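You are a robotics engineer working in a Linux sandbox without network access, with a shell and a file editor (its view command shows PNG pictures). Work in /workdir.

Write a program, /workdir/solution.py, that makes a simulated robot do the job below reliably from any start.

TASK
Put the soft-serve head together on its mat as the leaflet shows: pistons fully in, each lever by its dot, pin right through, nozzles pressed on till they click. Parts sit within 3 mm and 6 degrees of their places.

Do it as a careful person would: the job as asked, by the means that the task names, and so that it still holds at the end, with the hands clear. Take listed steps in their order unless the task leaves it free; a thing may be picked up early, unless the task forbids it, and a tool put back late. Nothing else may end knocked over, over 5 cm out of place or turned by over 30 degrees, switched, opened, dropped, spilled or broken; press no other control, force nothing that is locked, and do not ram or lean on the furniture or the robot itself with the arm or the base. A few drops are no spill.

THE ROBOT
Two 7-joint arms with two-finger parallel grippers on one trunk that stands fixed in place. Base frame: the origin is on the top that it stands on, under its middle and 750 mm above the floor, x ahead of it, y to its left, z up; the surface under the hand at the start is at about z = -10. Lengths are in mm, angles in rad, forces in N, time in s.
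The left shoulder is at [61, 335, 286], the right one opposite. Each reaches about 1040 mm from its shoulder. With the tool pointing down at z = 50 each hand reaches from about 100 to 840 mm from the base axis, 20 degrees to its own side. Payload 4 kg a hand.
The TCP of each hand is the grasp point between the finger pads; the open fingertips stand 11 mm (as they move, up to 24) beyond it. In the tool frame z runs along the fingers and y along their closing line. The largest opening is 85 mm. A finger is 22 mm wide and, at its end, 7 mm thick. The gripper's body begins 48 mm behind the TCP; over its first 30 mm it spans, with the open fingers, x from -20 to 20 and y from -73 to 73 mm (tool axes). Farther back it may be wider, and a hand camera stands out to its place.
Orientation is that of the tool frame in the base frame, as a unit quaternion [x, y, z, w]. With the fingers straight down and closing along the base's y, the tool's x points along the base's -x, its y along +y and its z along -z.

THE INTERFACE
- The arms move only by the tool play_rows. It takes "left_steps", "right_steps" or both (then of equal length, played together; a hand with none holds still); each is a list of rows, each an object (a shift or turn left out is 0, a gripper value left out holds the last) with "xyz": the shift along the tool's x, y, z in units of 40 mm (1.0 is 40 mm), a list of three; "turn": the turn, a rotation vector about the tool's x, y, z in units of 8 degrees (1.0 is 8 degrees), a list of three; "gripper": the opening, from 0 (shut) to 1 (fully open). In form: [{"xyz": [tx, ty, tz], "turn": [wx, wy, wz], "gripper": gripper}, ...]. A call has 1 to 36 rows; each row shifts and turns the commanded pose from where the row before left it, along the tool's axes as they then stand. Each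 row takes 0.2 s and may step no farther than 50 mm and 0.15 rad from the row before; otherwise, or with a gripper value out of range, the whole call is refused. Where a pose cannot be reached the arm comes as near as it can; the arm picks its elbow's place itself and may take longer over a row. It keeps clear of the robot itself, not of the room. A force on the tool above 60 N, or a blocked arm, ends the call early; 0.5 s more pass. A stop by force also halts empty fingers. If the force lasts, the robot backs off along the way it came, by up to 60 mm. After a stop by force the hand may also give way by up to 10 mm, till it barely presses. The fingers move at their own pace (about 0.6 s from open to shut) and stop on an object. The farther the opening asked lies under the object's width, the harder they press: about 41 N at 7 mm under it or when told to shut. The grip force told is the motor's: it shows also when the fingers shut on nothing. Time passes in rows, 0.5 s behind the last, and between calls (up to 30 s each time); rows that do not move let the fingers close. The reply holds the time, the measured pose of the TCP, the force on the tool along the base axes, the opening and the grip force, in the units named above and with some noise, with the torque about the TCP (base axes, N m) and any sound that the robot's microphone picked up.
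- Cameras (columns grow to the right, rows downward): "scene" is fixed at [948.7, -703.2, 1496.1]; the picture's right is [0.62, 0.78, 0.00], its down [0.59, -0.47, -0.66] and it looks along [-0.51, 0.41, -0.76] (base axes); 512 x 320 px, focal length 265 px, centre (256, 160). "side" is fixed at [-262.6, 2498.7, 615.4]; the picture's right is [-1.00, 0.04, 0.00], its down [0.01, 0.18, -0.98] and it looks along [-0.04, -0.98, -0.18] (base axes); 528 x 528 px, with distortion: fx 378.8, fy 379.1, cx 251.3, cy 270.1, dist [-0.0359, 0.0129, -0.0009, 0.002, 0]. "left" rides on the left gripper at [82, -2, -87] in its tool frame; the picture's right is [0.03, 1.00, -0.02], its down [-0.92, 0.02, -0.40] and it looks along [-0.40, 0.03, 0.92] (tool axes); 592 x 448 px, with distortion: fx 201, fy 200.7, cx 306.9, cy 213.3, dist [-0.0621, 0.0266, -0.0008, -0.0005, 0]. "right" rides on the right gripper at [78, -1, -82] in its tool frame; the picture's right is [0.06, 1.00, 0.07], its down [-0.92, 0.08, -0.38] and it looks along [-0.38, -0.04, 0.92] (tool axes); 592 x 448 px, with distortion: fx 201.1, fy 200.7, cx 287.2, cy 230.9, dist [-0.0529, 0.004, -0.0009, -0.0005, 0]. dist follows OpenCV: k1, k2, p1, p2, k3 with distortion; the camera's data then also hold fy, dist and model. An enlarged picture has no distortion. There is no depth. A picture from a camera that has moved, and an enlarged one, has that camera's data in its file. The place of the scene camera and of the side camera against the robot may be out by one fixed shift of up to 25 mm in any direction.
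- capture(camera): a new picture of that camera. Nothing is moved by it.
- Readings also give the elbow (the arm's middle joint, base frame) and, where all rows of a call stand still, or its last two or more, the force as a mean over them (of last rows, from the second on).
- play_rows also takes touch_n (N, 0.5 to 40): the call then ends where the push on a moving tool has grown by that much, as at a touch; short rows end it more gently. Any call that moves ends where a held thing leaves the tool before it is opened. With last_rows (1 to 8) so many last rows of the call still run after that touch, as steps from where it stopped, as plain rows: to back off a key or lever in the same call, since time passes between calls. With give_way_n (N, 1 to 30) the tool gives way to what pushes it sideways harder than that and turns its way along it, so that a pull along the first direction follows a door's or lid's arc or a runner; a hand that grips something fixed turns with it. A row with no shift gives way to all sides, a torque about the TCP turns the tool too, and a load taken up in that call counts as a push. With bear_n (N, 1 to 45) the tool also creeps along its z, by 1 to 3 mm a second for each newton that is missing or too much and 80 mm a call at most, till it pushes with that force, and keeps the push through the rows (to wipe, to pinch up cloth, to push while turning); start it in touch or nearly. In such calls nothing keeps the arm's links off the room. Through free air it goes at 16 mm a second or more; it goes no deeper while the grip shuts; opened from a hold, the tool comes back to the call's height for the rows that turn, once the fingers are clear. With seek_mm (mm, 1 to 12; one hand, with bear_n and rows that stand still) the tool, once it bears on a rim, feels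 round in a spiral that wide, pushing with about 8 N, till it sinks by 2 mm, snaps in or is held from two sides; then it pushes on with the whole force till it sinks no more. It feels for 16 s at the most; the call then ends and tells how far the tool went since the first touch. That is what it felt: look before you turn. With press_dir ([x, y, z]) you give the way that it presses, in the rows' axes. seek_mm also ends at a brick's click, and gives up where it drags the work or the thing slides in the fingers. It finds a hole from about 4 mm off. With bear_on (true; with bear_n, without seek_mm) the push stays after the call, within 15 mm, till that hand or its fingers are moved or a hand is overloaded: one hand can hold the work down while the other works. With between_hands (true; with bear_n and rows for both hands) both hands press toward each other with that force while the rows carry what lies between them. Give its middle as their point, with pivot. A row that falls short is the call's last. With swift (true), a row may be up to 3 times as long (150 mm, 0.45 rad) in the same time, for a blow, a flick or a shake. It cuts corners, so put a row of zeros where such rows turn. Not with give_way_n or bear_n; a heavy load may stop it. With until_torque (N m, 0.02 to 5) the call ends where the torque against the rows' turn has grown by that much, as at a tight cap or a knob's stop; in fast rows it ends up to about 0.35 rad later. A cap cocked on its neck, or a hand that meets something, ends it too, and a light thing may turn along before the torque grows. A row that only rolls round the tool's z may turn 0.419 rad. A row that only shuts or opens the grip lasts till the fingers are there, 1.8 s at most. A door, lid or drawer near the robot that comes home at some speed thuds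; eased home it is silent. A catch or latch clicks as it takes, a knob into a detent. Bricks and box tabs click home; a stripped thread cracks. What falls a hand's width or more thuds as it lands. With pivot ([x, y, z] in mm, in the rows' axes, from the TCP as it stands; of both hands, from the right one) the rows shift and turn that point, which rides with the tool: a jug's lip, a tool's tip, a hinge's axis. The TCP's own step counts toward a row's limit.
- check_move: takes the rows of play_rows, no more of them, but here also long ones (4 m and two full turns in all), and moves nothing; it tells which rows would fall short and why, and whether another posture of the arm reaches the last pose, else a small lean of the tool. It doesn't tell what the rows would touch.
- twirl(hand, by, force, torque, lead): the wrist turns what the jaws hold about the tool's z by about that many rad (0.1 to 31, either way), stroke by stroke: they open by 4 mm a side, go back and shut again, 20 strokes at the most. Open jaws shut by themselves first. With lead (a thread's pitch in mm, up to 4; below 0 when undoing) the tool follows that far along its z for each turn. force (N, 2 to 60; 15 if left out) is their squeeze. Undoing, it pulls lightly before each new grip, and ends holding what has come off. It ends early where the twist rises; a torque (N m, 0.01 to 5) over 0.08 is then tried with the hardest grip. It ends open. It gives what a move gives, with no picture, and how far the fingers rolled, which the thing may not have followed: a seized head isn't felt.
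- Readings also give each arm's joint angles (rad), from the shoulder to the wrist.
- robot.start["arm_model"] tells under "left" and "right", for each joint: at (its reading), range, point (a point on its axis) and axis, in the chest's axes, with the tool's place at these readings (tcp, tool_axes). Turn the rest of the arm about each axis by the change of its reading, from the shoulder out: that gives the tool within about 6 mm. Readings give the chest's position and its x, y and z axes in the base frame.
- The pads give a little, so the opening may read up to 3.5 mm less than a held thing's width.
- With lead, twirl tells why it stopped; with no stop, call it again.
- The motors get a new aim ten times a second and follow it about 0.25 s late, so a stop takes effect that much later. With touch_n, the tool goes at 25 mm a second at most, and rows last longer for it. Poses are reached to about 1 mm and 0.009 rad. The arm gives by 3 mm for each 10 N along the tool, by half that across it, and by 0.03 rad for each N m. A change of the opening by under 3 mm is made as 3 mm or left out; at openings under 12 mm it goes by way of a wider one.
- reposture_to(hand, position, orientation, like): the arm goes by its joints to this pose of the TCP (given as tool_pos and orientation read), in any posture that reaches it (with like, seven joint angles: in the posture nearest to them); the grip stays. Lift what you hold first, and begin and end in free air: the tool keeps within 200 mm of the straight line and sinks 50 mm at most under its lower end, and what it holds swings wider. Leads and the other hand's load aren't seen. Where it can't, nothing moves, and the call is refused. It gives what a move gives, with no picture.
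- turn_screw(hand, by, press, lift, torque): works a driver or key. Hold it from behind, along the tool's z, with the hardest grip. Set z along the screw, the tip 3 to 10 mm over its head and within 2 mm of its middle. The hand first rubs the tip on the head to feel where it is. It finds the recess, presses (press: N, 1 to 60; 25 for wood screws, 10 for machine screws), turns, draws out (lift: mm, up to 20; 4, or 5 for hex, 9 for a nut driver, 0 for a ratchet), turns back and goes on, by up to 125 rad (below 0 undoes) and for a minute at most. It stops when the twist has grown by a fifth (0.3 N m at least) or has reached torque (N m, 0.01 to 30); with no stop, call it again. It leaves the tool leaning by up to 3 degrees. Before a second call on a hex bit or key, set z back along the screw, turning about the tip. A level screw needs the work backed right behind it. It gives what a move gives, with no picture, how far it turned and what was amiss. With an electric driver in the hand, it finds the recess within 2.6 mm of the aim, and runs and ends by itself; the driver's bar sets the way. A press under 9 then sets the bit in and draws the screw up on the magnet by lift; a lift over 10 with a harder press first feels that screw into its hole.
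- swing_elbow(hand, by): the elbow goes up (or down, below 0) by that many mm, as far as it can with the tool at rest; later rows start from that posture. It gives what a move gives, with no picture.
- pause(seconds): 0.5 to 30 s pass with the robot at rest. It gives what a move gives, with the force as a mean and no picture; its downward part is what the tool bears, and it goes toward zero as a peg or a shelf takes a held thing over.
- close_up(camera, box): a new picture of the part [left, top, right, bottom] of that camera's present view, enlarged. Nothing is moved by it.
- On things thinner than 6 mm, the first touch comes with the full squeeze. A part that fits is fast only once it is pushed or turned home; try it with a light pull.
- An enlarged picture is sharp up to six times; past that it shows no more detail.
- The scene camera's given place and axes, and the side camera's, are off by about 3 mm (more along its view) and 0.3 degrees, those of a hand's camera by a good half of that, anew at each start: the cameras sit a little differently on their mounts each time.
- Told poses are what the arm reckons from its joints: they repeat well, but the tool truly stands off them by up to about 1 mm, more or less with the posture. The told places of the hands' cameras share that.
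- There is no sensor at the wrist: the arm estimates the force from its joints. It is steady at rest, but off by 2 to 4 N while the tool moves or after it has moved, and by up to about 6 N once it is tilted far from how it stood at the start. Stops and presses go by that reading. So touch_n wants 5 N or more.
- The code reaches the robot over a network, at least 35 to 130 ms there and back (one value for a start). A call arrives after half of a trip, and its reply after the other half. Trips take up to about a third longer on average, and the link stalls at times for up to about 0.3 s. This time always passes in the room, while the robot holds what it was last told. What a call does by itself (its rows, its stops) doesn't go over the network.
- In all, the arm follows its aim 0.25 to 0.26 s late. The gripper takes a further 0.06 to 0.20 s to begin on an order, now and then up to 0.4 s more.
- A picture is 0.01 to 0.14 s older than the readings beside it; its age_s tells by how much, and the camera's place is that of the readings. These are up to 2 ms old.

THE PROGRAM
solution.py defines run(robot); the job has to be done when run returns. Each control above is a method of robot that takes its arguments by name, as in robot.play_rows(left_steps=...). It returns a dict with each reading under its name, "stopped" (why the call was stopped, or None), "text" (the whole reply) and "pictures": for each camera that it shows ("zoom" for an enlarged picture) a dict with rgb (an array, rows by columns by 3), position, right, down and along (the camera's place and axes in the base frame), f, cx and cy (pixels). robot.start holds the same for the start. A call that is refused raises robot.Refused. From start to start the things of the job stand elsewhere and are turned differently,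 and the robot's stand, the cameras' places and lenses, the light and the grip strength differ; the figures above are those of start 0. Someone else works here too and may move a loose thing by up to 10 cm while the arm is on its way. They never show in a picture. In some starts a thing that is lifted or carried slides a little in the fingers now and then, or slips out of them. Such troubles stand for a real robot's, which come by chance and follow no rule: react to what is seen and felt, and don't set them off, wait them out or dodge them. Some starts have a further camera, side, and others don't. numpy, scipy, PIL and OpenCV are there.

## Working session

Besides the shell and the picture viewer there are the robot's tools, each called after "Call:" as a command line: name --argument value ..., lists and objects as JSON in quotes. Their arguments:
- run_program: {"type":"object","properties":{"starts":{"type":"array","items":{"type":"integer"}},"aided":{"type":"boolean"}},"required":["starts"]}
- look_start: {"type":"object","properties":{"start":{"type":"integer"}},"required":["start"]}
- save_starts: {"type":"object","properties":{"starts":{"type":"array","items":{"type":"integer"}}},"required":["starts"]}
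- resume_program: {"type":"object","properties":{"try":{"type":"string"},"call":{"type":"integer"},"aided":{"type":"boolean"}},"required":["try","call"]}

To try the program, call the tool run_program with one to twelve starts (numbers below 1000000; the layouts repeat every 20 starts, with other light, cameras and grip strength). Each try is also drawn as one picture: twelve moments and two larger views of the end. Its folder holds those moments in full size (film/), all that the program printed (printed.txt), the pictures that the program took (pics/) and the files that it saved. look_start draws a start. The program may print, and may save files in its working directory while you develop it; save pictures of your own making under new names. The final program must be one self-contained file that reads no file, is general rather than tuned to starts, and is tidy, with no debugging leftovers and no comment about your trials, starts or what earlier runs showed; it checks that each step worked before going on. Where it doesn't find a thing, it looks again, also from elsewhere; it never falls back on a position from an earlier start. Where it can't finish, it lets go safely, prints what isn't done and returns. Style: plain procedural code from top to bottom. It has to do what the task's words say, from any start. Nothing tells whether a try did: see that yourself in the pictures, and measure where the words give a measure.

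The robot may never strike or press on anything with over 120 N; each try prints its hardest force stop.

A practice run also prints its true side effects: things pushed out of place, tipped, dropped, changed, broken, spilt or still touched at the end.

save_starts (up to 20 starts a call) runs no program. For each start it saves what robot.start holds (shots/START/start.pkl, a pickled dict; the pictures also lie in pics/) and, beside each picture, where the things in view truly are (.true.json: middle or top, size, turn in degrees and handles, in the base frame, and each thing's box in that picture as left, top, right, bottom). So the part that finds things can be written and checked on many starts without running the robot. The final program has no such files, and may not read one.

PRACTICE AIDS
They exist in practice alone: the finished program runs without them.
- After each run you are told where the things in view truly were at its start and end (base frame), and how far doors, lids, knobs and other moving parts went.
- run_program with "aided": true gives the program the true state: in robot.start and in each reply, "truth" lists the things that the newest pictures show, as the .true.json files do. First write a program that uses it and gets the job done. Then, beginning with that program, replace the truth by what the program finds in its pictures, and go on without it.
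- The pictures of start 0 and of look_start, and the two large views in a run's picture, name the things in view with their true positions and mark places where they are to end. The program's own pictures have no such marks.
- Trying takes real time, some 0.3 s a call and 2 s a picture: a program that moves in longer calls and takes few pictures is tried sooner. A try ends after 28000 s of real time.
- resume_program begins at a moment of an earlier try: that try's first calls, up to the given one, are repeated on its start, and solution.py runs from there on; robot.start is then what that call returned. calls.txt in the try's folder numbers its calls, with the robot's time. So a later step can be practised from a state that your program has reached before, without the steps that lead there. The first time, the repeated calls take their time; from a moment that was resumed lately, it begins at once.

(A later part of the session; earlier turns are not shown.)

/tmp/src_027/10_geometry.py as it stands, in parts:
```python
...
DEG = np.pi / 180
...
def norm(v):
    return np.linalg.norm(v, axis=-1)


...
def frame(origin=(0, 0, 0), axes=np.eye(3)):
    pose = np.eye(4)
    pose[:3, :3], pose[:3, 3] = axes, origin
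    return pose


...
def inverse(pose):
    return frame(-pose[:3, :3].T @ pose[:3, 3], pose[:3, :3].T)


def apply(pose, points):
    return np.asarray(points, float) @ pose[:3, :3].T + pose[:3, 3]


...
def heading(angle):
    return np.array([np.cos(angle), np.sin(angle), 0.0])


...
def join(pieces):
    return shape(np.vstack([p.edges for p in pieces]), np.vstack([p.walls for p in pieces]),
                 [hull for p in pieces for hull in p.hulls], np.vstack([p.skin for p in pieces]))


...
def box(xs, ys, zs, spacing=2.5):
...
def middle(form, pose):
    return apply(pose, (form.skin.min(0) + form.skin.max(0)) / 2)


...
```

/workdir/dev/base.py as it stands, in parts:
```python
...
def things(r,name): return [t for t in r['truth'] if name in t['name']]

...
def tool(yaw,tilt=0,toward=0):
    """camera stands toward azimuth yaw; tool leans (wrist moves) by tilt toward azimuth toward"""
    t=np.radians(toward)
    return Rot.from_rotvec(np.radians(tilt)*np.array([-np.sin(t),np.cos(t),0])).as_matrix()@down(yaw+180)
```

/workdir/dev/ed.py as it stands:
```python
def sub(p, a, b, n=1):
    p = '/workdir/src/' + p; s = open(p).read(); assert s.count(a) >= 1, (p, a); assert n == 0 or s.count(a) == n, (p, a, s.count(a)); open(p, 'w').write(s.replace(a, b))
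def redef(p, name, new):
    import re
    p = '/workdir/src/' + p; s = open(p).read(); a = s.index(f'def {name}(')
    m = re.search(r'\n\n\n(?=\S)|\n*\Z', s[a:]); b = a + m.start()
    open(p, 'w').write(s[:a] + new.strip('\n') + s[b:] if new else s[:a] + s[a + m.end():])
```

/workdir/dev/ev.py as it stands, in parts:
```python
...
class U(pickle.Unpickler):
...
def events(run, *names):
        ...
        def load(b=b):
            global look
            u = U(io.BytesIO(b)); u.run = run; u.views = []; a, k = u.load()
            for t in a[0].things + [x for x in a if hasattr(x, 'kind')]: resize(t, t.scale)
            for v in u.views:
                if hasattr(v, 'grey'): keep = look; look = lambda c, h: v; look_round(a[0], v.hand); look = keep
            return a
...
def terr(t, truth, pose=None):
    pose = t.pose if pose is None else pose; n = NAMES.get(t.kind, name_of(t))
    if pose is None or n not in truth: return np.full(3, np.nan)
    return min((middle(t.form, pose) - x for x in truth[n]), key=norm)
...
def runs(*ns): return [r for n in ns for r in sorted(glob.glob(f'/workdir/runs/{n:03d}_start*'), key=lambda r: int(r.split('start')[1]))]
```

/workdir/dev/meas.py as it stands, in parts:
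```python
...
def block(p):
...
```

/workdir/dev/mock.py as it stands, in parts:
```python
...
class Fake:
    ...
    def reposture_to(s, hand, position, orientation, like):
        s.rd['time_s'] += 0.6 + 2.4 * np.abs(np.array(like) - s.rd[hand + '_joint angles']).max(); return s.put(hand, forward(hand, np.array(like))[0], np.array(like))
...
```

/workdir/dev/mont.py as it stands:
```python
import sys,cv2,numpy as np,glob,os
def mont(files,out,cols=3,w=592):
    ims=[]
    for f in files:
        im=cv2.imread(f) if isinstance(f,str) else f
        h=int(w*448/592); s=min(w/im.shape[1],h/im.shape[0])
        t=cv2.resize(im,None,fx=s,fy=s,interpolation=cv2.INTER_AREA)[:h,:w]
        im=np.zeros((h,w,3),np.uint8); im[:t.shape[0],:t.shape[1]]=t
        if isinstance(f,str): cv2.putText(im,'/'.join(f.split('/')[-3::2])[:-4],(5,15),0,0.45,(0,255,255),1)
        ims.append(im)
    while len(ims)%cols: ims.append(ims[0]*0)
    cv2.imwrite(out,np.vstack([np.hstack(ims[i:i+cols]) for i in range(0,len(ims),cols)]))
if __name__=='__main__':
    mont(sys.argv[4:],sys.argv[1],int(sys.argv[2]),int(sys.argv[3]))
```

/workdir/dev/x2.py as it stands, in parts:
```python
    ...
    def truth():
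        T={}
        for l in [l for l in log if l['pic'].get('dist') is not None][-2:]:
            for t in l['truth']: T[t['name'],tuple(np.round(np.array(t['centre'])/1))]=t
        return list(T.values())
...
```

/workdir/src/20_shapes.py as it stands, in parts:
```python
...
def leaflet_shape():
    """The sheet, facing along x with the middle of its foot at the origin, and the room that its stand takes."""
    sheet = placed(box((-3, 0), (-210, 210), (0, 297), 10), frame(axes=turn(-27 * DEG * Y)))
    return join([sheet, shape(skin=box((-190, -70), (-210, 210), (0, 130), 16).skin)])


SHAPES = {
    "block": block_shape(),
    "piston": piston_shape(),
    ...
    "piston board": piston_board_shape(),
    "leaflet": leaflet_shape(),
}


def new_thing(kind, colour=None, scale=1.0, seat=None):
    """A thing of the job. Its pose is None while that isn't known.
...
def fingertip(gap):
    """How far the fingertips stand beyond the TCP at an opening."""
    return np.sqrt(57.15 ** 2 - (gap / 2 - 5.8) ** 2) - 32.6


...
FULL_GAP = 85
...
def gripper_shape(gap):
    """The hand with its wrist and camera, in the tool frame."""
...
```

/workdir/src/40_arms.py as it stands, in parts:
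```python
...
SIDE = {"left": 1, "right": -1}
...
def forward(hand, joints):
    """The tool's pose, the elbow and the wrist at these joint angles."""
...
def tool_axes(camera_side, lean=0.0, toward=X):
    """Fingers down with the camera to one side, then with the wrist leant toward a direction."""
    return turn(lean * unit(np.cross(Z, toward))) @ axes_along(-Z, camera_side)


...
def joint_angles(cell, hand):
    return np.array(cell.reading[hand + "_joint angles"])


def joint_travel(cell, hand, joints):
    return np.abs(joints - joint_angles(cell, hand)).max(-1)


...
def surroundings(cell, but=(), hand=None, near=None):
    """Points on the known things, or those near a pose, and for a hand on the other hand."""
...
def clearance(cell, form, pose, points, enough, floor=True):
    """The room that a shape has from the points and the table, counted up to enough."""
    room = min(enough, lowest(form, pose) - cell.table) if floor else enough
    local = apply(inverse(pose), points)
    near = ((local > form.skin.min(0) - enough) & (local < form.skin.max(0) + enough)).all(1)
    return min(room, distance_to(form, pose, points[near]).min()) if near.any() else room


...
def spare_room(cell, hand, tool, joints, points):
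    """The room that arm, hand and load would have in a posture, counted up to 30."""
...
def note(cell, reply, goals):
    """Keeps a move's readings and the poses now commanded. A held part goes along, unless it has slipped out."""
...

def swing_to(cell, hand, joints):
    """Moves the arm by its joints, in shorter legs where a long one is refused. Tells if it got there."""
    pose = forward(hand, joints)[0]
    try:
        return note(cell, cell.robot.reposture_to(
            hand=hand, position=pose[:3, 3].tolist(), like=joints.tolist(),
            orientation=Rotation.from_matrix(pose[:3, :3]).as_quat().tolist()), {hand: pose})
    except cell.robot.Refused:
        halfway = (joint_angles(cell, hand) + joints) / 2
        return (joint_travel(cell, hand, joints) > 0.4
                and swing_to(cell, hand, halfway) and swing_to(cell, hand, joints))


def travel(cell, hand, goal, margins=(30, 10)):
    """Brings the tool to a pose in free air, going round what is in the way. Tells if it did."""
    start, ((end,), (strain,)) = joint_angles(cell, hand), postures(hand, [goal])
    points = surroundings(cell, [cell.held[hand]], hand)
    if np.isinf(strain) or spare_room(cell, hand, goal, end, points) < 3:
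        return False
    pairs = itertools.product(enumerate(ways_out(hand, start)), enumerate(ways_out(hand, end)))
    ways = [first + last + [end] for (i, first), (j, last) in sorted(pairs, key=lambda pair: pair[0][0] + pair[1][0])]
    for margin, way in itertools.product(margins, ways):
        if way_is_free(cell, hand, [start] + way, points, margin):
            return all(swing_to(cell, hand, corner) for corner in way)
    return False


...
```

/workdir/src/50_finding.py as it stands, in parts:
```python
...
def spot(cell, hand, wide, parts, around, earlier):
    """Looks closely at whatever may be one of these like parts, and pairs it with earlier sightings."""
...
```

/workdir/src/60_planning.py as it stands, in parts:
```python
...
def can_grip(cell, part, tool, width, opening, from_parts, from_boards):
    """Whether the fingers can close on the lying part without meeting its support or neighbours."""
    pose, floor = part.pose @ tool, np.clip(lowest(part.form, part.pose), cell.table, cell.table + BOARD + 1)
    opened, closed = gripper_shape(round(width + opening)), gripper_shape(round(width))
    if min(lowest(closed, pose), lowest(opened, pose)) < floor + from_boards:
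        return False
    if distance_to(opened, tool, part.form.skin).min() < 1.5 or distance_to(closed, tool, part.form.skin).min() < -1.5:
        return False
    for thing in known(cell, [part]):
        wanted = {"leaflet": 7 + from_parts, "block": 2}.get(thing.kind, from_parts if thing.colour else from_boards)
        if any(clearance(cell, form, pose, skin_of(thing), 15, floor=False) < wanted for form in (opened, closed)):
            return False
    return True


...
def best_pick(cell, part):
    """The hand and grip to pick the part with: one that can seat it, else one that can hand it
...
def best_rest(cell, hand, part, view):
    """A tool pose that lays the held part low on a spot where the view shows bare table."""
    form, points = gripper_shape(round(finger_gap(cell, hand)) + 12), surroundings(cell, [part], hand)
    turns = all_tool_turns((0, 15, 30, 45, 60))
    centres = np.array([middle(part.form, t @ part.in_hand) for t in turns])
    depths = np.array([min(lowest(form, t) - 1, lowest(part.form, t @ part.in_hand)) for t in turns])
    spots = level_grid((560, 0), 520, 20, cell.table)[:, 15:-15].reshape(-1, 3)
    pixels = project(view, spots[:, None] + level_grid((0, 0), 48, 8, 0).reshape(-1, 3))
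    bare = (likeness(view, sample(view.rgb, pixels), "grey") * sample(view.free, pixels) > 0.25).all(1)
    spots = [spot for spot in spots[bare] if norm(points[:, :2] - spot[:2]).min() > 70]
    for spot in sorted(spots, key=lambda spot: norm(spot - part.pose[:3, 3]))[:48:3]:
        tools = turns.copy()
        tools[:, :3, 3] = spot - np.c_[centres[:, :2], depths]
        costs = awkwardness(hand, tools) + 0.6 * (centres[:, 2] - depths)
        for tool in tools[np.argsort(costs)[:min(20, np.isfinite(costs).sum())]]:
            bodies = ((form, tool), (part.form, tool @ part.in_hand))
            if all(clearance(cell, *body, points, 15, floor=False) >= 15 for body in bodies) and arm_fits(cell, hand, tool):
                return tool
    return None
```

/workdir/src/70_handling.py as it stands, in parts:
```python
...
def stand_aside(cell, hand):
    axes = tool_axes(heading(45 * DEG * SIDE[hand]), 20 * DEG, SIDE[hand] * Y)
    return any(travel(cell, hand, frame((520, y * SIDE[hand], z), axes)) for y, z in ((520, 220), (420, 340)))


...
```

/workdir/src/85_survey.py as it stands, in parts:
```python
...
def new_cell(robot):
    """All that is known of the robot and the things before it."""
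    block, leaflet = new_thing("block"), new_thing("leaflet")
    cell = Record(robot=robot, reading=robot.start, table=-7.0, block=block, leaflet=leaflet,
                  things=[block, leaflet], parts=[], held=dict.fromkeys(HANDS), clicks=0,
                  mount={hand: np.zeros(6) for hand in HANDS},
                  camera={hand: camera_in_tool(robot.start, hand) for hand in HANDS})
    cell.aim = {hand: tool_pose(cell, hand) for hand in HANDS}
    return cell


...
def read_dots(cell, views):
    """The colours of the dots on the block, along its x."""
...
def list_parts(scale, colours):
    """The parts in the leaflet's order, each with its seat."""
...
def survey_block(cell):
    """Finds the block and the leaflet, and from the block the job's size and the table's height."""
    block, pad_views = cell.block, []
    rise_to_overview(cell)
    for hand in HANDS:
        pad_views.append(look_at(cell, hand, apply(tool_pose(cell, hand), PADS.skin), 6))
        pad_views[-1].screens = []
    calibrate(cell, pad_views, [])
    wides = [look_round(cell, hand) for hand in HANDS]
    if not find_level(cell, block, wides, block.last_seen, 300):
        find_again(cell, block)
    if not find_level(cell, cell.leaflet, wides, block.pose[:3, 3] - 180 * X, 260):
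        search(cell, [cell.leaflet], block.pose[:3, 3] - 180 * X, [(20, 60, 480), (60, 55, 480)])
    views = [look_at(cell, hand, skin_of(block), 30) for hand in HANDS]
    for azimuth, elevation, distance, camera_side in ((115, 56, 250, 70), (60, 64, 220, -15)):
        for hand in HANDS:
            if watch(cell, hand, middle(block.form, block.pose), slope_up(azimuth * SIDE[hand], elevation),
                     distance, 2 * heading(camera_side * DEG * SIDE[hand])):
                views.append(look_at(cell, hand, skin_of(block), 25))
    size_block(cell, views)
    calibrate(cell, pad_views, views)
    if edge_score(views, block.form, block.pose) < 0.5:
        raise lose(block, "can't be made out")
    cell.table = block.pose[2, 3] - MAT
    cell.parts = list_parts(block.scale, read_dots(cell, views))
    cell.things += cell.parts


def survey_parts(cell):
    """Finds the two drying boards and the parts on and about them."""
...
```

View /workdir/v/a.jpg

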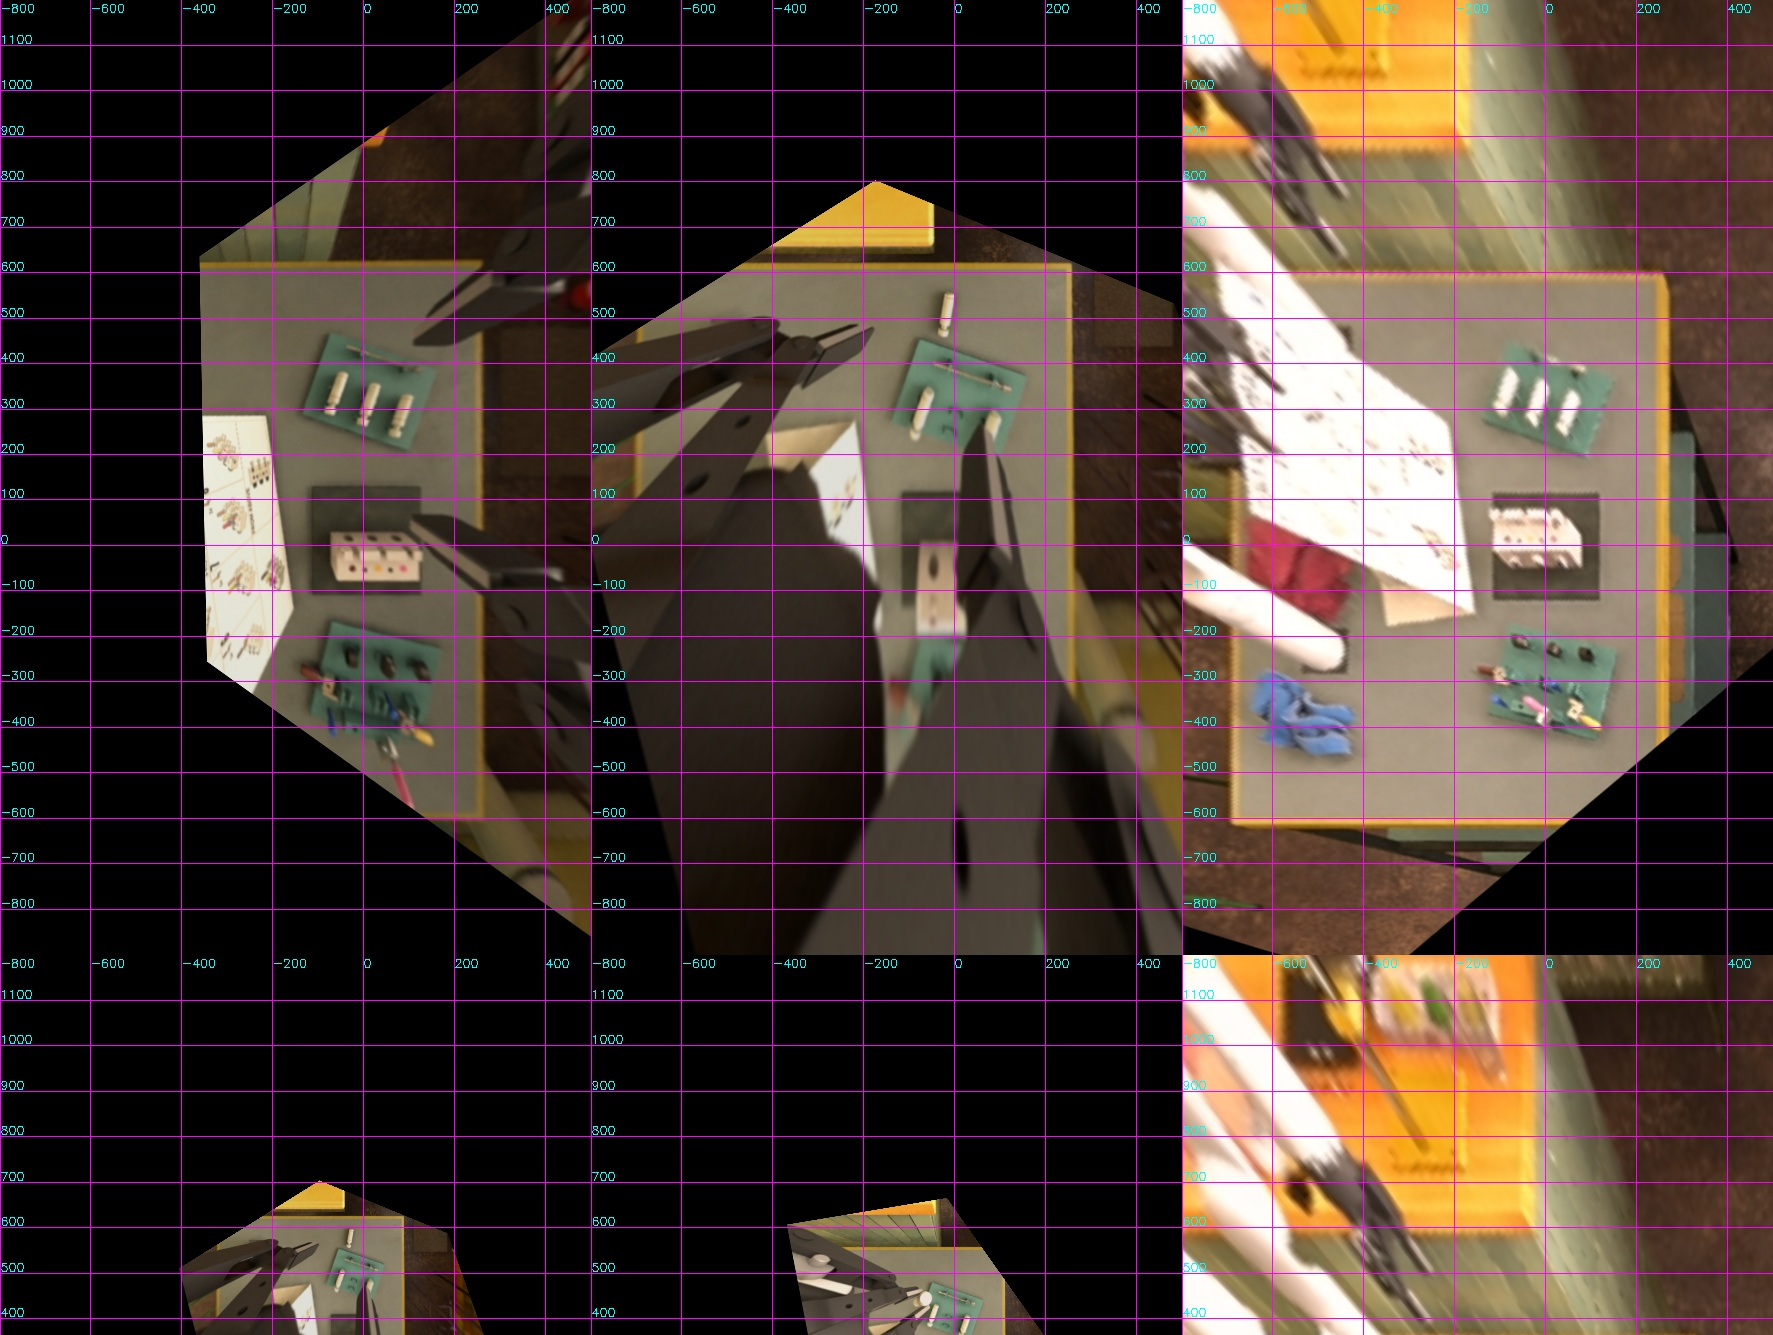

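```bash
cd /workdir && grep -l "reposture_to stopped" runs/0[23]*/log.txt | while read f; do echo $f $(grep -c "reposture_to stopped" $f) $(grep "reposture_to stopped" $f | head -1 | cut -c1-170); done; cat dev/trace.py | sed -n 1,200p | grep -n "travel\|EVENT\|events" | head; sed -n 1,18p src/50_finding.py; sed -n 270,348p src/50_finding.py
```

```text
runs/020_start28/log.txt 1 540.2 #364 c67 . . TEXT reposture_to stopped (right hand): the held thing left the tool; the commanded pose is now the measured one
runs/020_start39/log.txt 1 190.6 #112 c51 . . . TEXT reposture_to stopped (left hand): the held thing left the tool; the commanded pose is now the measured one
runs/021_start101/log.txt 1 242.6 #112 c94 . . TEXT reposture_to stopped (left hand): the held thing left the tool; the commanded pose is now the measured one
runs/021_start104/log.txt 1 510.0 #336 c92 . . TEXT reposture_to stopped (left hand): the held thing left the tool; the commanded pose is now the measured one
runs/021_start108/log.txt 2 521.7 #344 c100 . . . TEXT reposture_to stopped (right hand): the held thing left the tool; the commanded pose is now the measured one
runs/024_start130/log.txt 2 567.6 #360 c100 . . TEXT reposture_to stopped (right hand): the held thing left the tool; the commanded pose is now the measured one
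runs/024_start139/log.txt 1 777.3 #487 c100 . . TEXT reposture_to stopped (right hand): the held thing left the tool; the commanded pose is now the measured one
runs/027_start141/log.txt 1 524.2 #292 c112 . . TEXT reposture_to stopped (right hand): the held thing left the tool; the commanded pose is now the measured one
runs/032_start183/log.txt 1 522.8 #327 c123 . . TEXT reposture_to stopped (right hand): the held thing left the tool; the commanded pose is now the measured one
runs/032_start198/log.txt 1 548.7 #349 c126 . . TEXT reposture_to stopped (right hand): the held thing left the tool; the commanded pose is now the measured one
runs/033_start192/log.txt 1 173.2 #73 c104 . . TEXT reposture_to stopped (left hand): the held thing left the tool; the commanded pose is now the measured one
runs/033_start206/log.txt 1 375.0 #185 c115 . . TEXT reposture_to stopped (left hand): the held thing left the tool; the commanded pose is now the measured one
runs/033_start209/log.txt 1 218.7 #100 c103 . . TEXT reposture_to stopped (left hand): the held thing left the tool; the commanded pose is now the measured one
runs/034_start213/log.txt 1 333.5 #199 c87 . . TEXT reposture_to stopped (right hand): the held thing left the tool; the commanded pose is now the measured one
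runs/034_start220/log.txt 1 906.1 #544 c169 . . TEXT reposture_to stopped (right hand): the held thing left the tool; the commanded pose is now the measured one
runs/034_start221/log.txt 13 197.7 #87 c106 . . . TEXT reposture_to stopped (left hand): the force on the tool passed its limit at 78 N (the readings are from after the stop); the commanded pose is
82:_EV = open('events.pkl', 'wb'); _FORMS = {}
96:for _n in 'find_level size_block calibrate recognise follow best_pick best_placing best_handover best_push best_brace best_rest travel read_dots fit_part insert press_home'.split():
# ---------------------------------------------------------------- colours
# A tint is log(red / green), log(blue / green) and log brightness, against the table top.

TINTS = {
    "brown": ((0.47, -0.35, -0.70), (0.20, 0.35, 0.35)),
    "yellow": ((0.06, -0.90, 0.10), (0.15, 0.38, 0.35)),
    "pink": ((0.55, 0.13, 0.00), (0.22, 0.22, 0.35)),
    "blue": ((-0.50, 0.55, -0.30), (0.28, 0.25, 0.40)),
    "black": ((0.04, -0.06, -1.10), (0.16, 0.17, 0.55)),
    "green": ((-0.33, -0.14, -0.25), (0.12, 0.15, 0.45)),
    "white": ((-0.02, -0.05, 0.60), (0.13, 0.15, 0.28)),
    "paper": ((-0.04, 0.07, 0.48), (0.11, 0.11, 0.32)),
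    "steel": ((0.02, -0.18, 0.00), (0.22, 0.30, 0.70)),
    "grey": ((0.00, 0.00, -0.05), (0.12, 0.12, 0.40)),
    "mat": ((-0.04, -0.09, -0.85), (0.12, 0.14, 0.35)),
}
BRIGHTEST = 0.7

                 for pose in poses[:keep]]
    return max(poses, key=lambda pose: edge_score(views, form, pose, 0.18 * reach))


def screens_near(cell, place, but=()):
    return [(t.form, t.pose) for t in known(cell, but) if distance_to(t.form, t.pose, [place])[0] < 90]


def may_be(cell, part, first, second):
    """Whether two sightings meet over the table, at a place where no such part is known yet."""
    centre, miss = meeting(first, second)
    return (miss < 9 + BLOBS[part.kind][0] / 15 and norm(first.ray - second.ray) > 0.2
            and -8 < centre[2] - cell.table < 140
            and all(distance_to(t.form, t.pose, [centre])[0] > 2 for t in known(cell) if t.kind == part.kind))


def lacks_star(part, pose, view, screens):
    """Whether the view would look onto the tip of a nozzle so placed, and shows no white star there."""
    centre, cone = (apply(pose, part.scale * (radius * spokes(12) + z * Z)) for z, radius in ((23, 2), (20, 12)))
    if unit(view.pose[:3, 3] - centre[0]) @ pose[:3, 2] < 0.65:
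        return False
    star, dark = np.median(sample(view.rgb, project(view, np.array([centre, cone]))), (1, 2))
    return star < 1.45 * dark and len(visible(view, centre, screens)) == len(centre)


def recognise(cell, part, sightings):
    """Gives the part its pose if two sightings show it."""
    centre = meeting(*sightings)[0]
    views, screens = [s.view for s in sightings], screens_near(cell, centre)
    pose = best_fit(views, part.form, part_guesses(part, centre, sightings), 5, 48, screens)
    for reach in (4, 3):
        pose = best_fit(views, part.form, look_alikes(part, pose, views), reach, 16, screens)
    if part.kind == "nozzle" and any(lacks_star(part, pose, view, screens) for view in views):
        pose = fit_pose(views, part.form, pose @ frame(18 * part.scale * Z, turn(np.pi * X)), (3, 2, 1), screens)
    refits = [fit_pose([view], part.form, pose, (1.5, 1), hold=SHIFT_ONLY) for view in views]
    score = min(edge_score([view], part.form, refit, 0.8, screens) for view, refit in zip(views, refits))
    least = FAIR if part.kind in ("nozzle", "stopper") and part.attempts < 4 else SURE
    if score > least and lowest(part.form, pose) > cell.table - 6:
        part.pose = pose


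def missing(things):
    return [thing for thing in things if thing.pose is None]


def spot(cell, hand, wide, parts, around, earlier):
    """Looks closely at whatever may be one of these like parts, and pairs it with earlier sightings."""
    margin = 1.25 * norm(parts[0].form.skin - BLOBS[parts[0].kind][2] * Z).max() + 6
    sightings = []
    for place, along in itertools.islice(blobs(cell, wide, parts[0], around, 330), len(parts) + 6):
        new = Record(ray=unit(place - wide.pose[:3, 3]), along=along, view=wide)
        partners = [old for old in earlier if may_be(cell, parts[0], old, new)]
        if missing(parts) and (partners or len(sightings) < len(parts) + 2):
            new.view = look_at(cell, hand, place, margin)
            sightings.append(new)
            for old in sorted(partners, key=lambda old: meeting(old, new)[1])[:2]:
                if missing(parts) and may_be(cell, parts[0], old, new):
                    recognise(cell, missing(parts)[0], (old, new))
    earlier += sightings


VIEWPOINTS = [(-80, 66, 320), (100, 68, 320), (180, 62, 270), (0, 74, 250), (-130, 48, 250), (130, 48, 250)]


def search(cell, things, around, viewpoints=VIEWPOINTS):
    """Looks at a place on the table from one side after another till the things are found."""
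    hand = max(HANDS, key=lambda hand: (cell.held[hand] is None, around[1] * SIDE[hand]))
    around, wides, sightings = np.r_[around[:2], cell.table], [], collections.defaultdict(list)
    for azimuth, elevation, distance in viewpoints:
        if missing(things) and watch(cell, hand, around, slope_up(azimuth * SIDE[hand], elevation), distance):
            wides.append(look_round(cell, hand))
            for thing in things:
                if thing.kind in PATCHES:
                    find_level(cell, thing, wides, around, 170)
            for colour in dict.fromkeys(thing.colour for thing in missing(things) if thing.colour):
                parts = [thing for thing in missing(things) if thing.colour == colour]
                spot(cell, hand, wides[-1], parts, around, sightings[colour])
```

```bash
cd /workdir && cat src/*.py > keep/v034.py && cat > /tmp/e.py <<'E'
exec(open('/workdir/dev/ed.py').read())
sub('20_shapes.py','''SHAPES = {
''','''def counter_shape():
    """The bounds of the work on the left, in the block's frame: the counter's edge and the things on it."""
    return join([box((-450, -25), (628, 720), (60, 178), 9), box((-450, 300), (720, 721), (178, 650), 22)])


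SHAPES = {
''')
sub('20_shapes.py','''    "leaflet": leaflet_shape(),
''','''    "leaflet": leaflet_shape(),
    "counter": counter_shape(),
''')
sub('85_survey.py','''    cell.parts = list_parts(block.scale, read_dots(cell, views))
    cell.things += cell.parts
''','''    cell.parts = list_parts(block.scale, read_dots(cell, views))
    counter = new_thing("counter")
    counter.pose = block.pose
    cell.things += [counter] + cell.parts
''')
sub('85_survey.py','clicks=0,\n','clicks=0, stops=[],\n')
sub('60_planning.py','''        wanted = {"leaflet": 7 + from_parts, "block": 2}.get(thing.kind, from_parts if thing.colour else from_boards)
''','''        wanted = {"leaflet": 7 + from_parts, "counter": 14, "block": 2}.get(
            thing.kind, from_parts if thing.colour else from_boards)
''')
sub('60_planning.py','''    spots = [spot for spot in spots[bare] if norm(points[:, :2] - spot[:2]).min() > 70]
''','''    shunned = np.vstack([points] + cell.stops)[:, :2]
    spots = [spot for spot in spots[bare] if norm(shunned - spot[:2]).min() > 70]
''')
redef('40_arms.py','swing_to','''
def swing_to(cell, hand, joints):
    """Moves the arm by its joints, in shorter legs where a long one is refused. Tells if it got there."""
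    pose = forward(hand, joints)[0]
    try:
        reply = cell.robot.reposture_to(hand=hand, position=pose[:3, 3].tolist(), like=joints.tolist(),
                                        orientation=Rotation.from_matrix(pose[:3, :3]).as_quat().tolist())
    except cell.robot.Refused:
        halfway = (joint_angles(cell, hand) + joints) / 2
        return (joint_travel(cell, hand, joints) > 0.4
                and swing_to(cell, hand, halfway) and swing_to(cell, hand, joints))
    arrived = note(cell, reply, {hand: pose})
    if reply["stopped"]:
        cell.stops.append(pose[:3, 3])
    return arrived
''')
sub('40_arms.py','''    """Brings the tool to a pose in free air, going round what is in the way. Tells if it did."""
''','''    """Brings the tool to a pose in free air, going round what is in the way. Tells if it did.

    It doesn't make for a place on the way to which it was stopped twice.
    """
''')
sub('40_arms.py','''    if np.isinf(strain) or spare_room(cell, hand, goal, end, points) < 3:
''','''    stops = sum(norm(goal[:3, 3] - stop) < 40 for stop in cell.stops)
    if stops > 1 or np.isinf(strain) or spare_room(cell, hand, goal, end, points) < 3:
''')
sub('70_handling.py','''    return any(travel(cell, hand, frame((520, y * SIDE[hand], z), axes)) for y, z in ((520, 220), (420, 340)))
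''','''    places = ((520, 220), (430, 220), (420, 340), (330, 230), (280, 340))
    return any(travel(cell, hand, frame((520, y * SIDE[hand], z), axes)) for y, z in places)
''')
E
python /tmp/e.py; sed -n 78,110p dev/trace.py
cat >> dev/ev.py <<'E'
def upgrade(cell, B=None):
    if not hasattr(cell, 'stops'): cell.stops = []
    if B is not None and not any(t.kind == 'counter' for t in cell.things):
        c = new_thing('counter'); c.pose = B; cell.things.append(c)
    return cell
E
cat > /tmp/t.py <<'E'
exec(open('/workdir/dev/ev.py').read())
print(len(SHAPES['counter'].skin))
for r in runs(33,34):
    ev=events(r,'best_pick','travel')
    B=[e for e in ev if e.name=='best_pick'][0].load()[0].block.pose
    pts=apply(B,SHAPES['counter'].skin); out=[]
    for e in ev:
        if e.name!='travel': continue
        cell,hand,goal=e.load()[:3]
        if hand!='left': continue
        c=clearance(cell,gripper_shape(85),goal,pts,30,floor=False)
        if c<25: out.append((e.n,tuple(np.round(apply(inverse(B),goal[:3,3])).astype(int).tolist()),round(c), 'aside' if goal[0,3]==520 else ''))
    cell.block.pose=B
    axes = tool_axes(heading(45 * DEG), 20 * DEG, Y)
    print(r[-12:],np.round(B[:2,3]),round(np.arctan2(B[1,0],B[0,0])/DEG),[int(clearance(cell,gripper_shape(85),frame((520,y,z),axes),pts,30,floor=False)) for y,z in ((520, 220), (430, 220), (420, 340), (330, 230), (280, 340))],[o[:3] for o in out if not o[3]][:5])
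E
python /tmp/t.py
```

```text
_wrap('follow', False, _follow); _wrap('recognise', False, _recognise); _wrap('glide_together', False, _glide); _wrap('hand_view', False, _view); _wrap('new_cell', False, _cell)
_wrap('grab', False, lambda r, c, h, p: LOG('grab', h, p.width)); _wrap('lose', False, lambda r, p, w: LOG('LOSE', r))
_wrap('survey_block', False, lambda r, c: LOG('block', _fmt(c.block.pose), f'{c.block.scale*166:.1f} {_S.sc[-1]:.2f}', _terr(c.block), c.mount))
import io
_EV = open('events.pkl', 'wb'); _FORMS = {}
class _P(pickle.Pickler):
    def persistent_id(s, o):
        if isinstance(o, _Robot): return ('none',)
        if isinstance(o, dict) and 'time_s' in o and 'text' in o: return ('plain', {k: v for k, v in o.items() if k not in ('pictures', 'text', 'truth')})
        if isinstance(o, Record):
            if hasattr(o, 'rgb'): return ('view', {k: v for k, v in vars(o).items() if k not in ('rgb', 'slopes', 'im', 'free')})
            if hasattr(o, 'skin') and len(o.hulls) != 2: return ('form', _FORMS.get(id(o)))
def _snap(name):
    f = globals()[name]
    def g(*a, **k):
        b = io.BytesIO(); _P(b).dump((a, k)); pickle.dump((name, _S.n, dict(_S.truth), b.getvalue()), _EV); _EV.flush()
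        return f(*a, **k)
    globals()[name] = g
for _n in 'find_level size_block calibrate recognise follow best_pick best_placing best_handover best_push best_brace best_rest travel read_dots fit_part insert press_home'.split():
    if _n in globals(): _snap(_n)
_wrap('gripper_shape', False, lambda r, gap: _FORMS.__setitem__(id(r), gap))
_wrap('as_view', False, lambda v, p, *a: setattr(v, 'key', (tuple(float(x) for x in p['position']), float(p['f']), float(p['cx']), float(p['cy']), p.get('age_s'))))
def _main(f):
    def run(robot):
        try: f(robot)
        except Exception: LOG('CRASH', traceback.format_exc()); raise
    return run
run = _main(run)
def _leaf(r, cell, thing, views, *a):
    if thing is cell.leaflet and r and not _S.k:
        _S.k = 1
        for h in HANDS:
            c = apply(thing.pose @ SHEET, [(-210, 148, 0), (210, 148, 0), (210, -148, 0), (-210, -148, 0)]); v = look_at(cell, h, c, 5)
1920
033_start163 [591. 174.] -3 [30, 30, 30, 30, 30] []
033_start180 [504. 143.] 34 [30, 30, 30, 30, 30] []
033_start182 [610. 134.] -7 [30, 30, 30, 30, 30] []
033_start183 [590. 174.] -3 [30, 30, 30, 30, 30] []
033_start192 [ 553. -133.] -2 [-35, -1, 6, 30, 30] []
033_start201 [ 551. -114.] 1 [-30, 12, 19, 30, 30] []
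033_start204 [605. 111.] -10 [30, 30, 30, 30, 30] []
033_start205 [565. -34.] 9 [6, 30, 30, 30, 30] []
033_start206 [570. -59.] 6 [-14, 30, 30, 30, 30] [(347, (-78, 594, 207), 10), (569, (-78, 594, 207), 10), (695, (-78, 594, 207), 10)]
033_start208 [480. -43.] 10 [13, 30, 30, 30, 30] []
033_start209 [553. -91.] 3 [-33, 28, 30, 30, 30] []
033_start210 [631. -52.] 6 [-15, 30, 30, 30, 30] []
034_start211 [639. -51.] 8 [-18, 30, 30, 30, 30] []
034_start212 [ 553. -132.] -2 [-35, 0, 6, 30, 30] []
034_start213 [653. -29.] 9 [-1, 30, 30, 30, 30] []
034_start214 [495. 152.] 32 [30, 30, 30, 30, 30] []
034_start215 [513. 106.] -11 [30, 30, 30, 30, 30] []
034_start216 [593. 160.] -6 [30, 30, 30, 30, 30] []
034_start217 [631. 121.] -9 [30, 30, 30, 30, 30] []
034_start218 [ 629. -119.] 0 [-24, 13, 20, 30, 30] []
034_start219 [ 643. -106.] 3 [-26, 18, 25, 30, 30] []
034_start220 [504. 143.] 34 [30, 30, 30, 30, 30] []
034_start221 [ 550. -113.] 1 [-30, 13, 20, 30, 30] [(85, (-44, 550, 58), -30), (88, (-44, 550, 58), -30), (91, (-44, 550, 58), -30), (95, (-45, 550, 57), -29), (97, (-45, 550, 57), -29)]
034_start227 [ 501. -174.] -6 [-23, -29, -22, 30, 30] []
```

```bash
cd /workdir && cat > /tmp/e.py <<'E'
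exec(open('/workdir/dev/ed.py').read())
redef('70_handling.py','stand_aside','''
def stand_aside(cell, hand):
    """Takes the hand as far out to its side as there is room. Tells if it did."""
    axes = tool_axes(heading(45 * DEG * SIDE[hand]), 20 * DEG, SIDE[hand] * Y)
    poses = [frame((520, y * SIDE[hand], z), axes) for y, z in ((520, 220), (430, 220), (420, 340), (330, 230), (280, 340))]
    points = surroundings(cell, [cell.held[hand]])
    return any(clearance(cell, gripper_shape(FULL_GAP), pose, points, 20) >= 20 and travel(cell, hand, pose) for pose in poses)
''')
E
python /tmp/e.py
cat > /tmp/t.py <<'E'
exec(open('/workdir/dev/ev.py').read())
for r in runs(34):
  for e in events(r,'best_pick'):
    cell,part=e.load(); upgrade(cell)
    if part.kind!='piston': continue
    bd=[t for t in cell.things if t.kind=='piston board'][0]
    p=best_pick(cell,part)
    loc=apply(inverse(bd.pose),middle(part.form,part.pose))/part.scale
    pad=apply(p.tool,(fingertip(p.width)-9)*Z)
    ang=np.arccos(-p.tool[2,2])/DEG
    # height on the axis
    t=-(p.tool[:2,3]@p.tool[:2,2])/max(p.tool[:2,2]@p.tool[:2,2],1e-6); h=(p.tool[2,3]+t*p.tool[2,2])/part.scale
    tb=e.truth.get('piston drying board')
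    print(r[-8:],e.n,'s%.3f'%part.scale,np.round(loc,1),p.hand,'h%.0f a%.0f'%(h,ang),'lean%.0f'%(np.arccos(-(part.pose@p.tool)[2,2])/DEG),'open%.0f'%(p.opening-p.width),'perr',np.round(terr(part,e.truth)@bd.pose[:3,:3],1),'berr',np.round((middle(bd.form,bd.pose)-tb[0])@bd.pose[:3,:3],1) if tb is not None else None)
E
python /tmp/t.py
```

```text
start211 60 s0.969 [  0.1 -34.2  28.1] left h98 a75 lean15 open16 perr [-0.2 -0.7 -0.1] berr [ 0.2 -0.6 -1. ]
start211 93 s0.969 [-74.8 -34.2  27.9] left h98 a75 lean15 open16 perr [ 0.2 -0.7 -0.3] berr [ 0.2 -0.6 -1. ]
start211 126 s0.969 [ 75.  -34.2  28.2] left h98 a90 lean6 open9 perr [-0.7 -0.8  0. ] berr [ 0.2 -0.6 -1. ]
start212 63 s1.028 [ -0.8 -36.3  28.1] left h90 a90 lean7 open16 perr [-0.6 -0.1  0.3] berr [-0.   1.1 -1.4]
start212 97 s1.028 [ 73.9 -36.2  28.4] left h90 a90 lean5 open16 perr [-0.   0.2  0.6] berr [-0.   1.1 -1.4]
start212 135 s1.028 [-75.6 -36.5  28.1] left h90 a90 lean8 open16 perr [-0.2 -0.4  0.2] berr [-0.   1.1 -1.4]
start213 58 s0.932 [ -0.6 -36.7  27.6] left h90 a90 lean1 open16 perr [-0.4 -0.3  0.6] berr [-0.1  1.3  0.6]
start213 94 s0.932 [-74.4 -36.6  27.6] left h98 a90 lean0 open16 perr [ 0.  -0.6  0.6] berr [-0.1  1.3  0.6]
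start213 126 s0.932 [ 75.6 -36.4  27.6] left h98 a90 lean1 open16 perr [-0.7 -0.4  0.7] berr [-1.1  1.5  0.6]
start214 60 s0.931 [ 75.1 -36.2  27.9] left h98 a90 lean1 open16 perr [-0.3  0.2  0.4] berr [ 0.3  1.5 -0.8]
start214 93 s0.931 [  0.1 -36.3  28. ] left h98 a90 lean15 open16 perr [0.1 0.4 0.5] berr [ 0.3  1.5 -0.8]
start214 125 s0.931 [-74.7 -36.5  28.2] left h98 a90 lean11 open16 perr [-0.   1.  -0.3] berr [ 0.3  1.5 -0.8]
start215 60 s0.983 [-73.7 -36.6  28.9] left h98 a90 lean2 open16 perr [-1.6 -0.2  1.8] berr [-1.9  0.9 -0.1]
start215 93 s0.983 [  0.6 -36.6  29. ] left h98 a90 lean2 open16 perr [-2.2 -0.9  0.9] berr [-1.9  0.9 -0.1]
start215 110 s0.983 [ -0.1 -12.9  28.1] left h90 a90 lean7 open16 perr [-2.6 -0.7  2.1] berr [-1.9  0.9 -0.1]
start215 127 s0.983 [  0.1 -34.9  27.7] left h98 a90 lean2 open16 perr [-1.6 -0.  -0.3] berr [-1.9  0.9 -0.1]
start215 160 s0.983 [ 75.2 -36.6  28.9] left h98 a90 lean2 open16 perr [-2.6 -1.6  1.8] berr [-2.9  0.7 -0.1]
start216 61 s0.982 [-75.3 -33.8  28.1] left h98 a90 lean7 open9 perr [-0.8 -0.2 -0.2] berr [ 0.6 -0.4 -1.3]
start216 98 s0.982 [ -0.3 -33.8  27.9] left h98 a90 lean7 open9 perr [-0.1  0.4 -0.4] berr [ 0.6 -0.4 -1.3]
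start216 159 s0.982 [74.5 -4.8 28.2] left h90 a90 lean5 open16 perr [-0.9 29.1 -0. ] berr [ 0.6 -0.4 -1.3]
start216 173 s0.982 [ 75.2 -33.9  27.8] left h98 a75 lean15 open16 perr [-0.2  0.4 -0.5] berr [ 0.6 -0.4 -1.3]
start217 64 s0.963 [  0.5 -35.4  28.4] left h98 a90 lean4 open16 perr [0.5 0.3 0.3] berr [ 1.4  0.4 -1.9]
start217 101 s0.963 [-74.3 -35.4  28.1] left h98 a90 lean1 open16 perr [ 0.2  0.2 -0.1] berr [ 0.5  0.1 -1.9]
start217 134 s0.963 [ 75.4 -35.3  28.6] left h98 a90 lean8 open16 perr [ 1.  -0.5  0.4] berr [ 0.5  0.1 -1.9]
start218 59 s1.067 [  0.  -34.4  27.6] left h98 a90 lean1 open16 perr [ 0.1 -1.4  0.5] berr [ 0.  -0.9 -0.2]
start218 92 s1.067 [-74.9 -34.5  27.7] left h98 a90 lean2 open16 perr [-0.7 -1.2  0.6] berr [ 0.  -0.9 -0.2]
start218 126 s1.067 [ 75.  -34.4  27.5] left h98 a90 lean14 open16 perr [-1.  -0.8  0.4] berr [ 0.  -0.9 -0.2]
start219 58 s1.013 [  0.5 -36.   27.3] left h98 a90 lean0 open16 perr [-0.1  0.2 -0.3] berr [ 0.1  1.3 -1. ]
start219 92 s1.013 [-74.6 -36.   27.5] left h98 a90 lean0 open16 perr [-0.3  0.5 -0.1] berr [ 0.1  1.3 -1. ]
start219 125 s1.013 [ 75.7 -36.2  27.2] left h98 a90 lean1 open16 perr [ 0.1 -0.3 -0.3] berr [ 0.1  1.3 -1. ]
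start220 58 s0.962 [  0.7 -34.1  27.8] left h98 a75 lean15 open16 perr [0.2 0.3 0.9] berr [-0.2 -0.2  0.3]
start220 119 s0.962 [-74.1 -34.3  27.8] left h98 a90 lean21 open9 perr [-0.2  0.4  0.8] berr [-0.2 -0.2  0.3]
start220 154 s0.962 [ 74.2 -34.3  28.1] left h90 a90 lean9 open16 perr [-0.7 -0.1  1.1] berr [-0.2 -0.2  0.3]
start220 193 s0.962 [-409.6 -498.9   49.6] left h90 a45 lean45 open16 perr [-0.4 -0.7  2.8] berr [-0.2 -0.2  0.3]
start221 74 s0.931 [ -0.2 -27.2  25.8] left h23 a135 lean45 open16 perr [ 0.1  0.2 -0.8] berr [ 0.6 -7.   0.9]
start221 126 s0.931 [-91.4 182.4  10.7] left h90 a90 lean1 open16 perr [0.6 0.3 0.1] berr [ 0.6 -7.   0.9]
start221 164 s0.931 [-75.4 -27.2  25.5] left h98 a75 lean14 open9 perr [-0.  -0.6 -1.1] berr [ 0.6 -7.   0.9]
start221 197 s0.931 [ 74.8 -27.7  26.3] left h98 a75 lean15 open9 perr [ 0.3 -0.3 -0.3] berr [ 0.6 -7.   0.9]
start227 59 s1.000 [ -0.2 -35.7  26.7] left h90 a90 lean0 open16 perr [-0.3 -0.9  0.5] berr [-0.2  0.3  0.5]
start227 95 s1.000 [ 75.  -35.1  26.8] left h90 a90 lean1 open16 perr [-0.1 -1.3  0.6] berr [-0.2  0.3  0.5]
start227 132 s1.000 [-75.1 -36.4  26.5] left h90 a90 lean2 open16 perr [-0.3 -0.5  0.3] berr [-0.2  0.3  0.5]
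```

```bash
cd /workdir && for s in 212 213 227 220; do python dev/lg.py 034_start$s 0 260 'glide' | grep -i "best_pick piston\|close_on left piston\|LOSE\|TEXT\|grab" | cut -c1-170; echo; done; sed -n 56,103p src/50_finding.py
```

```text
125 #63 best_pick piston -> {hand=left tool=<[14.8 4 92.5] z[-1 -0.3 0] x[0 0 -1]> width=22.6 opening=38.6}
164 #70 close_on left piston -> True
164 #70 grab left 22
194 #97 best_pick piston -> {hand=left tool=<[15.3 0 92.5] z[-1 0 0] x[0 0 -1]> width=22.6 opening=38.6}
202 #104 close_on left piston -> True
202 #104 grab left 22.4
236 #135 best_pick piston -> {hand=left tool=<[15.3 0 92.5] z[-1 0 0] x[0 0 -1]> width=22.6 opening=38.6}
247 #143 close_on left piston -> True
247 #143 grab left 22
296 #178 close_on right nozzle -> True
296 #178 grab right 30.1
318 #198 TEXT play_rows heard: snap
338 #212 close_on right nozzle -> True
338 #212 grab right 30.4
359 #232 TEXT play_rows heard: snap
375 #246 close_on right nozzle -> True
375 #246 grab right 30.4

107 #58 best_pick piston -> {hand=left tool=<[15.4 0 83.9] z[-1 0 0] x[0 0 -1]> width=20.5 opening=36.5}
145 #65 close_on left piston -> True
145 #65 grab left 20.3
176 #94 best_pick piston -> {hand=left tool=<[15.4 0 91.4] z[-1 0 0] x[0 0 -1]> width=20.5 opening=36.5}
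192 #101 close_on left piston -> True
192 #101 grab left 20
232 #126 best_pick piston -> {hand=left tool=<[15.4 0 91.4] z[-1 0 0] x[0 0 -1]> width=20.5 opening=36.5}
248 #133 close_on left piston -> True
248 #133 grab left 20
290 #166 close_on right nozzle -> True
290 #166 grab right 27.2
310 #183 TEXT play_rows heard: snap
332 #196 close_on right nozzle -> True
332 #196 grab right 27.2
334 #199 TEXT reposture_to stopped (right hand): the held thing left the tool; the commanded pose is now the measured one
337 #199 LOSE the nozzle slipped out of the fingers
368 #216 LOSE the nozzle lies where the fingers can't get at it
410 #238 close_on right nozzle -> True
410 #238 grab right 28
438 #256 TEXT play_rows heard: snap

108 #59 best_pick piston -> {hand=left tool=<[15.3 0 90] z[-1 0 0] x[0 0 -1]> width=22 opening=38}
150 #66 close_on left piston -> True
150 #66 grab left 22
184 #95 best_pick piston -> {hand=left tool=<[15.3 0 90] z[-1 0 0] x[0 0 -1]> width=22 opening=38}
193 #102 close_on left piston -> True
193 #102 grab left 22
231 #132 best_pick piston -> {hand=left tool=<[15.3 0 90] z[-1 0 0] x[0 0 -1]> width=22 opening=38}
240 #140 close_on left piston -> True
240 #140 grab left 22
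287 #179 close_on right nozzle -> True
287 #179 grab right 29.3
313 #199 TEXT play_rows heard: snap
329 #213 close_on right nozzle -> True
329 #213 grab right 29.7
345 #231 TEXT play_rows heard: snap
368 #245 close_on right nozzle -> True
368 #245 grab right 29.3

104 #58 best_pick piston -> {hand=left tool=<[20.6 0 99.8] z[-1 0 -0.3] x[0.3 0 -1]> width=21.2 opening=37.2}
146 #65 close_on left piston -> True
146 #65 grab left 20.9
229 #119 best_pick piston -> {hand=left tool=<[13.3 -7.7 94.2] z[-0.9 0.5 0] x[0 0 -1]> width=21.2 opening=30.2}
243 #126 close_on left piston -> True
243 #126 grab left 20.3
280 #154 best_pick piston -> {hand=left tool=<[14.8 4 86.5] z[-1 -0.3 0] x[0 0 -1]> width=21.2 opening=37.2}
290 #162 close_on left piston -> True
290 #162 grab left 20.9
330 #184 LOSE the piston was laid down
343 #193 best_pick piston -> {hand=left tool=<[0 10.9 97.4] z[0 -0.7 -0.7] x[0 0.7 -0.7]> width=21.2 opening=37.2}
356 #200 close_on left piston -> True
356 #200 grab left 20.9
454 #238 close_on left nozzle -> True
454 #238 grab left 22
478 #248 close_on right nozzle -> True
478 #248 grab right 28.1


def rectangle(half_x, half_y, z):
    along = np.linspace(-1, 1, 7)[:-1]
    side = np.c_[along, np.ones(6)]
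    corners = np.vstack([side, -side, side[:, ::-1] * [1, -1], side[:, ::-1] * [-1, 1]])
    return np.c_[corners * [half_x, half_y], np.full(24, z)]


SHEET = frame(axes=turn(-27 * DEG * Y)) @ frame(148 * Z, axes_along(X, Y))
PATCHES = {
    "block": [(rectangle(72, 30, 52), "white", 1), (rectangle(104, 88, 0) + 10 * Y, "mat", 1)],
    "lever board": [(rectangle(118, 98, 9), "green", 1), (rectangle(145, 125, 0), "green", -1)],
    "piston board": [(rectangle(118, 88, 9), "green", 1), (rectangle(145, 115, 0), "green", -1)],
    "leaflet": [(apply(SHEET, rectangle(195, 133, 0)), "paper", 1.2),
                (apply(SHEET, rectangle(226, 164, 0)), "paper", -1)],
}


def level_guesses(cell, thing, views, around, radius):
    """Poses on the table at which the views show the thing's colours, the likeliest first."""
    places = level_grid(around, radius, 16, cell.table).reshape(-1, 3)
    turns = [turn(angle * DEG * Z) for angle in range(0, 360, 10)]
    scores = np.zeros((len(turns), len(places)))
    for view, (points, colour, weight) in itertools.product(views, PATCHES[thing.kind]):
        evidence = cv2.blur((likeness(view, view.rgb, colour) - 0.35) * view.free, (3, 3))
        local = np.float32(apply(inverse(view.pose), places) @ view.lens.T)
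        for score, axes in zip(scores, turns):
            offsets = thing.scale * points @ axes.T @ view.pose[:3, :3] @ view.lens.T
            rays = local[:, None] + np.float32(offsets)
            score += weight * sample(evidence, rays[..., :2] / np.maximum(rays[..., 2:], 1)).mean(1)
    best = scores.max(1)
    peaks = np.flatnonzero((best >= np.roll(best, 1)) & (best >= np.roll(best, -1)))
    return [frame(places[scores[i].argmax()], turns[i])
            for i in peaks[np.argsort(-best[peaks])][:4] if best[i] >= best.max() - 0.3 * abs(best.max())]


def find_level(cell, thing, views, around, radius):
    """Finds a big thing that stands level on the table. Tells if it did."""
    guesses = [thing.pose]
    if thing.pose is None:
        guesses = [shifted(guess, shift) for guess in level_guesses(cell, thing, views, around, radius)
                   for shift in level_grid((0, 0), 12, 12, 0).reshape(-1, 3)]
    pose = best_fit(views, thing.form, guesses, 11, 16, hold=STANDING if cell.parts else LEVEL)
    found, wanted = count_edges(views, thing.form, pose, 2)
    if found > max(30, wanted * (0.3 if thing is cell.leaflet else 0.15)):
        thing.pose = pose
    return thing.pose is not None
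```

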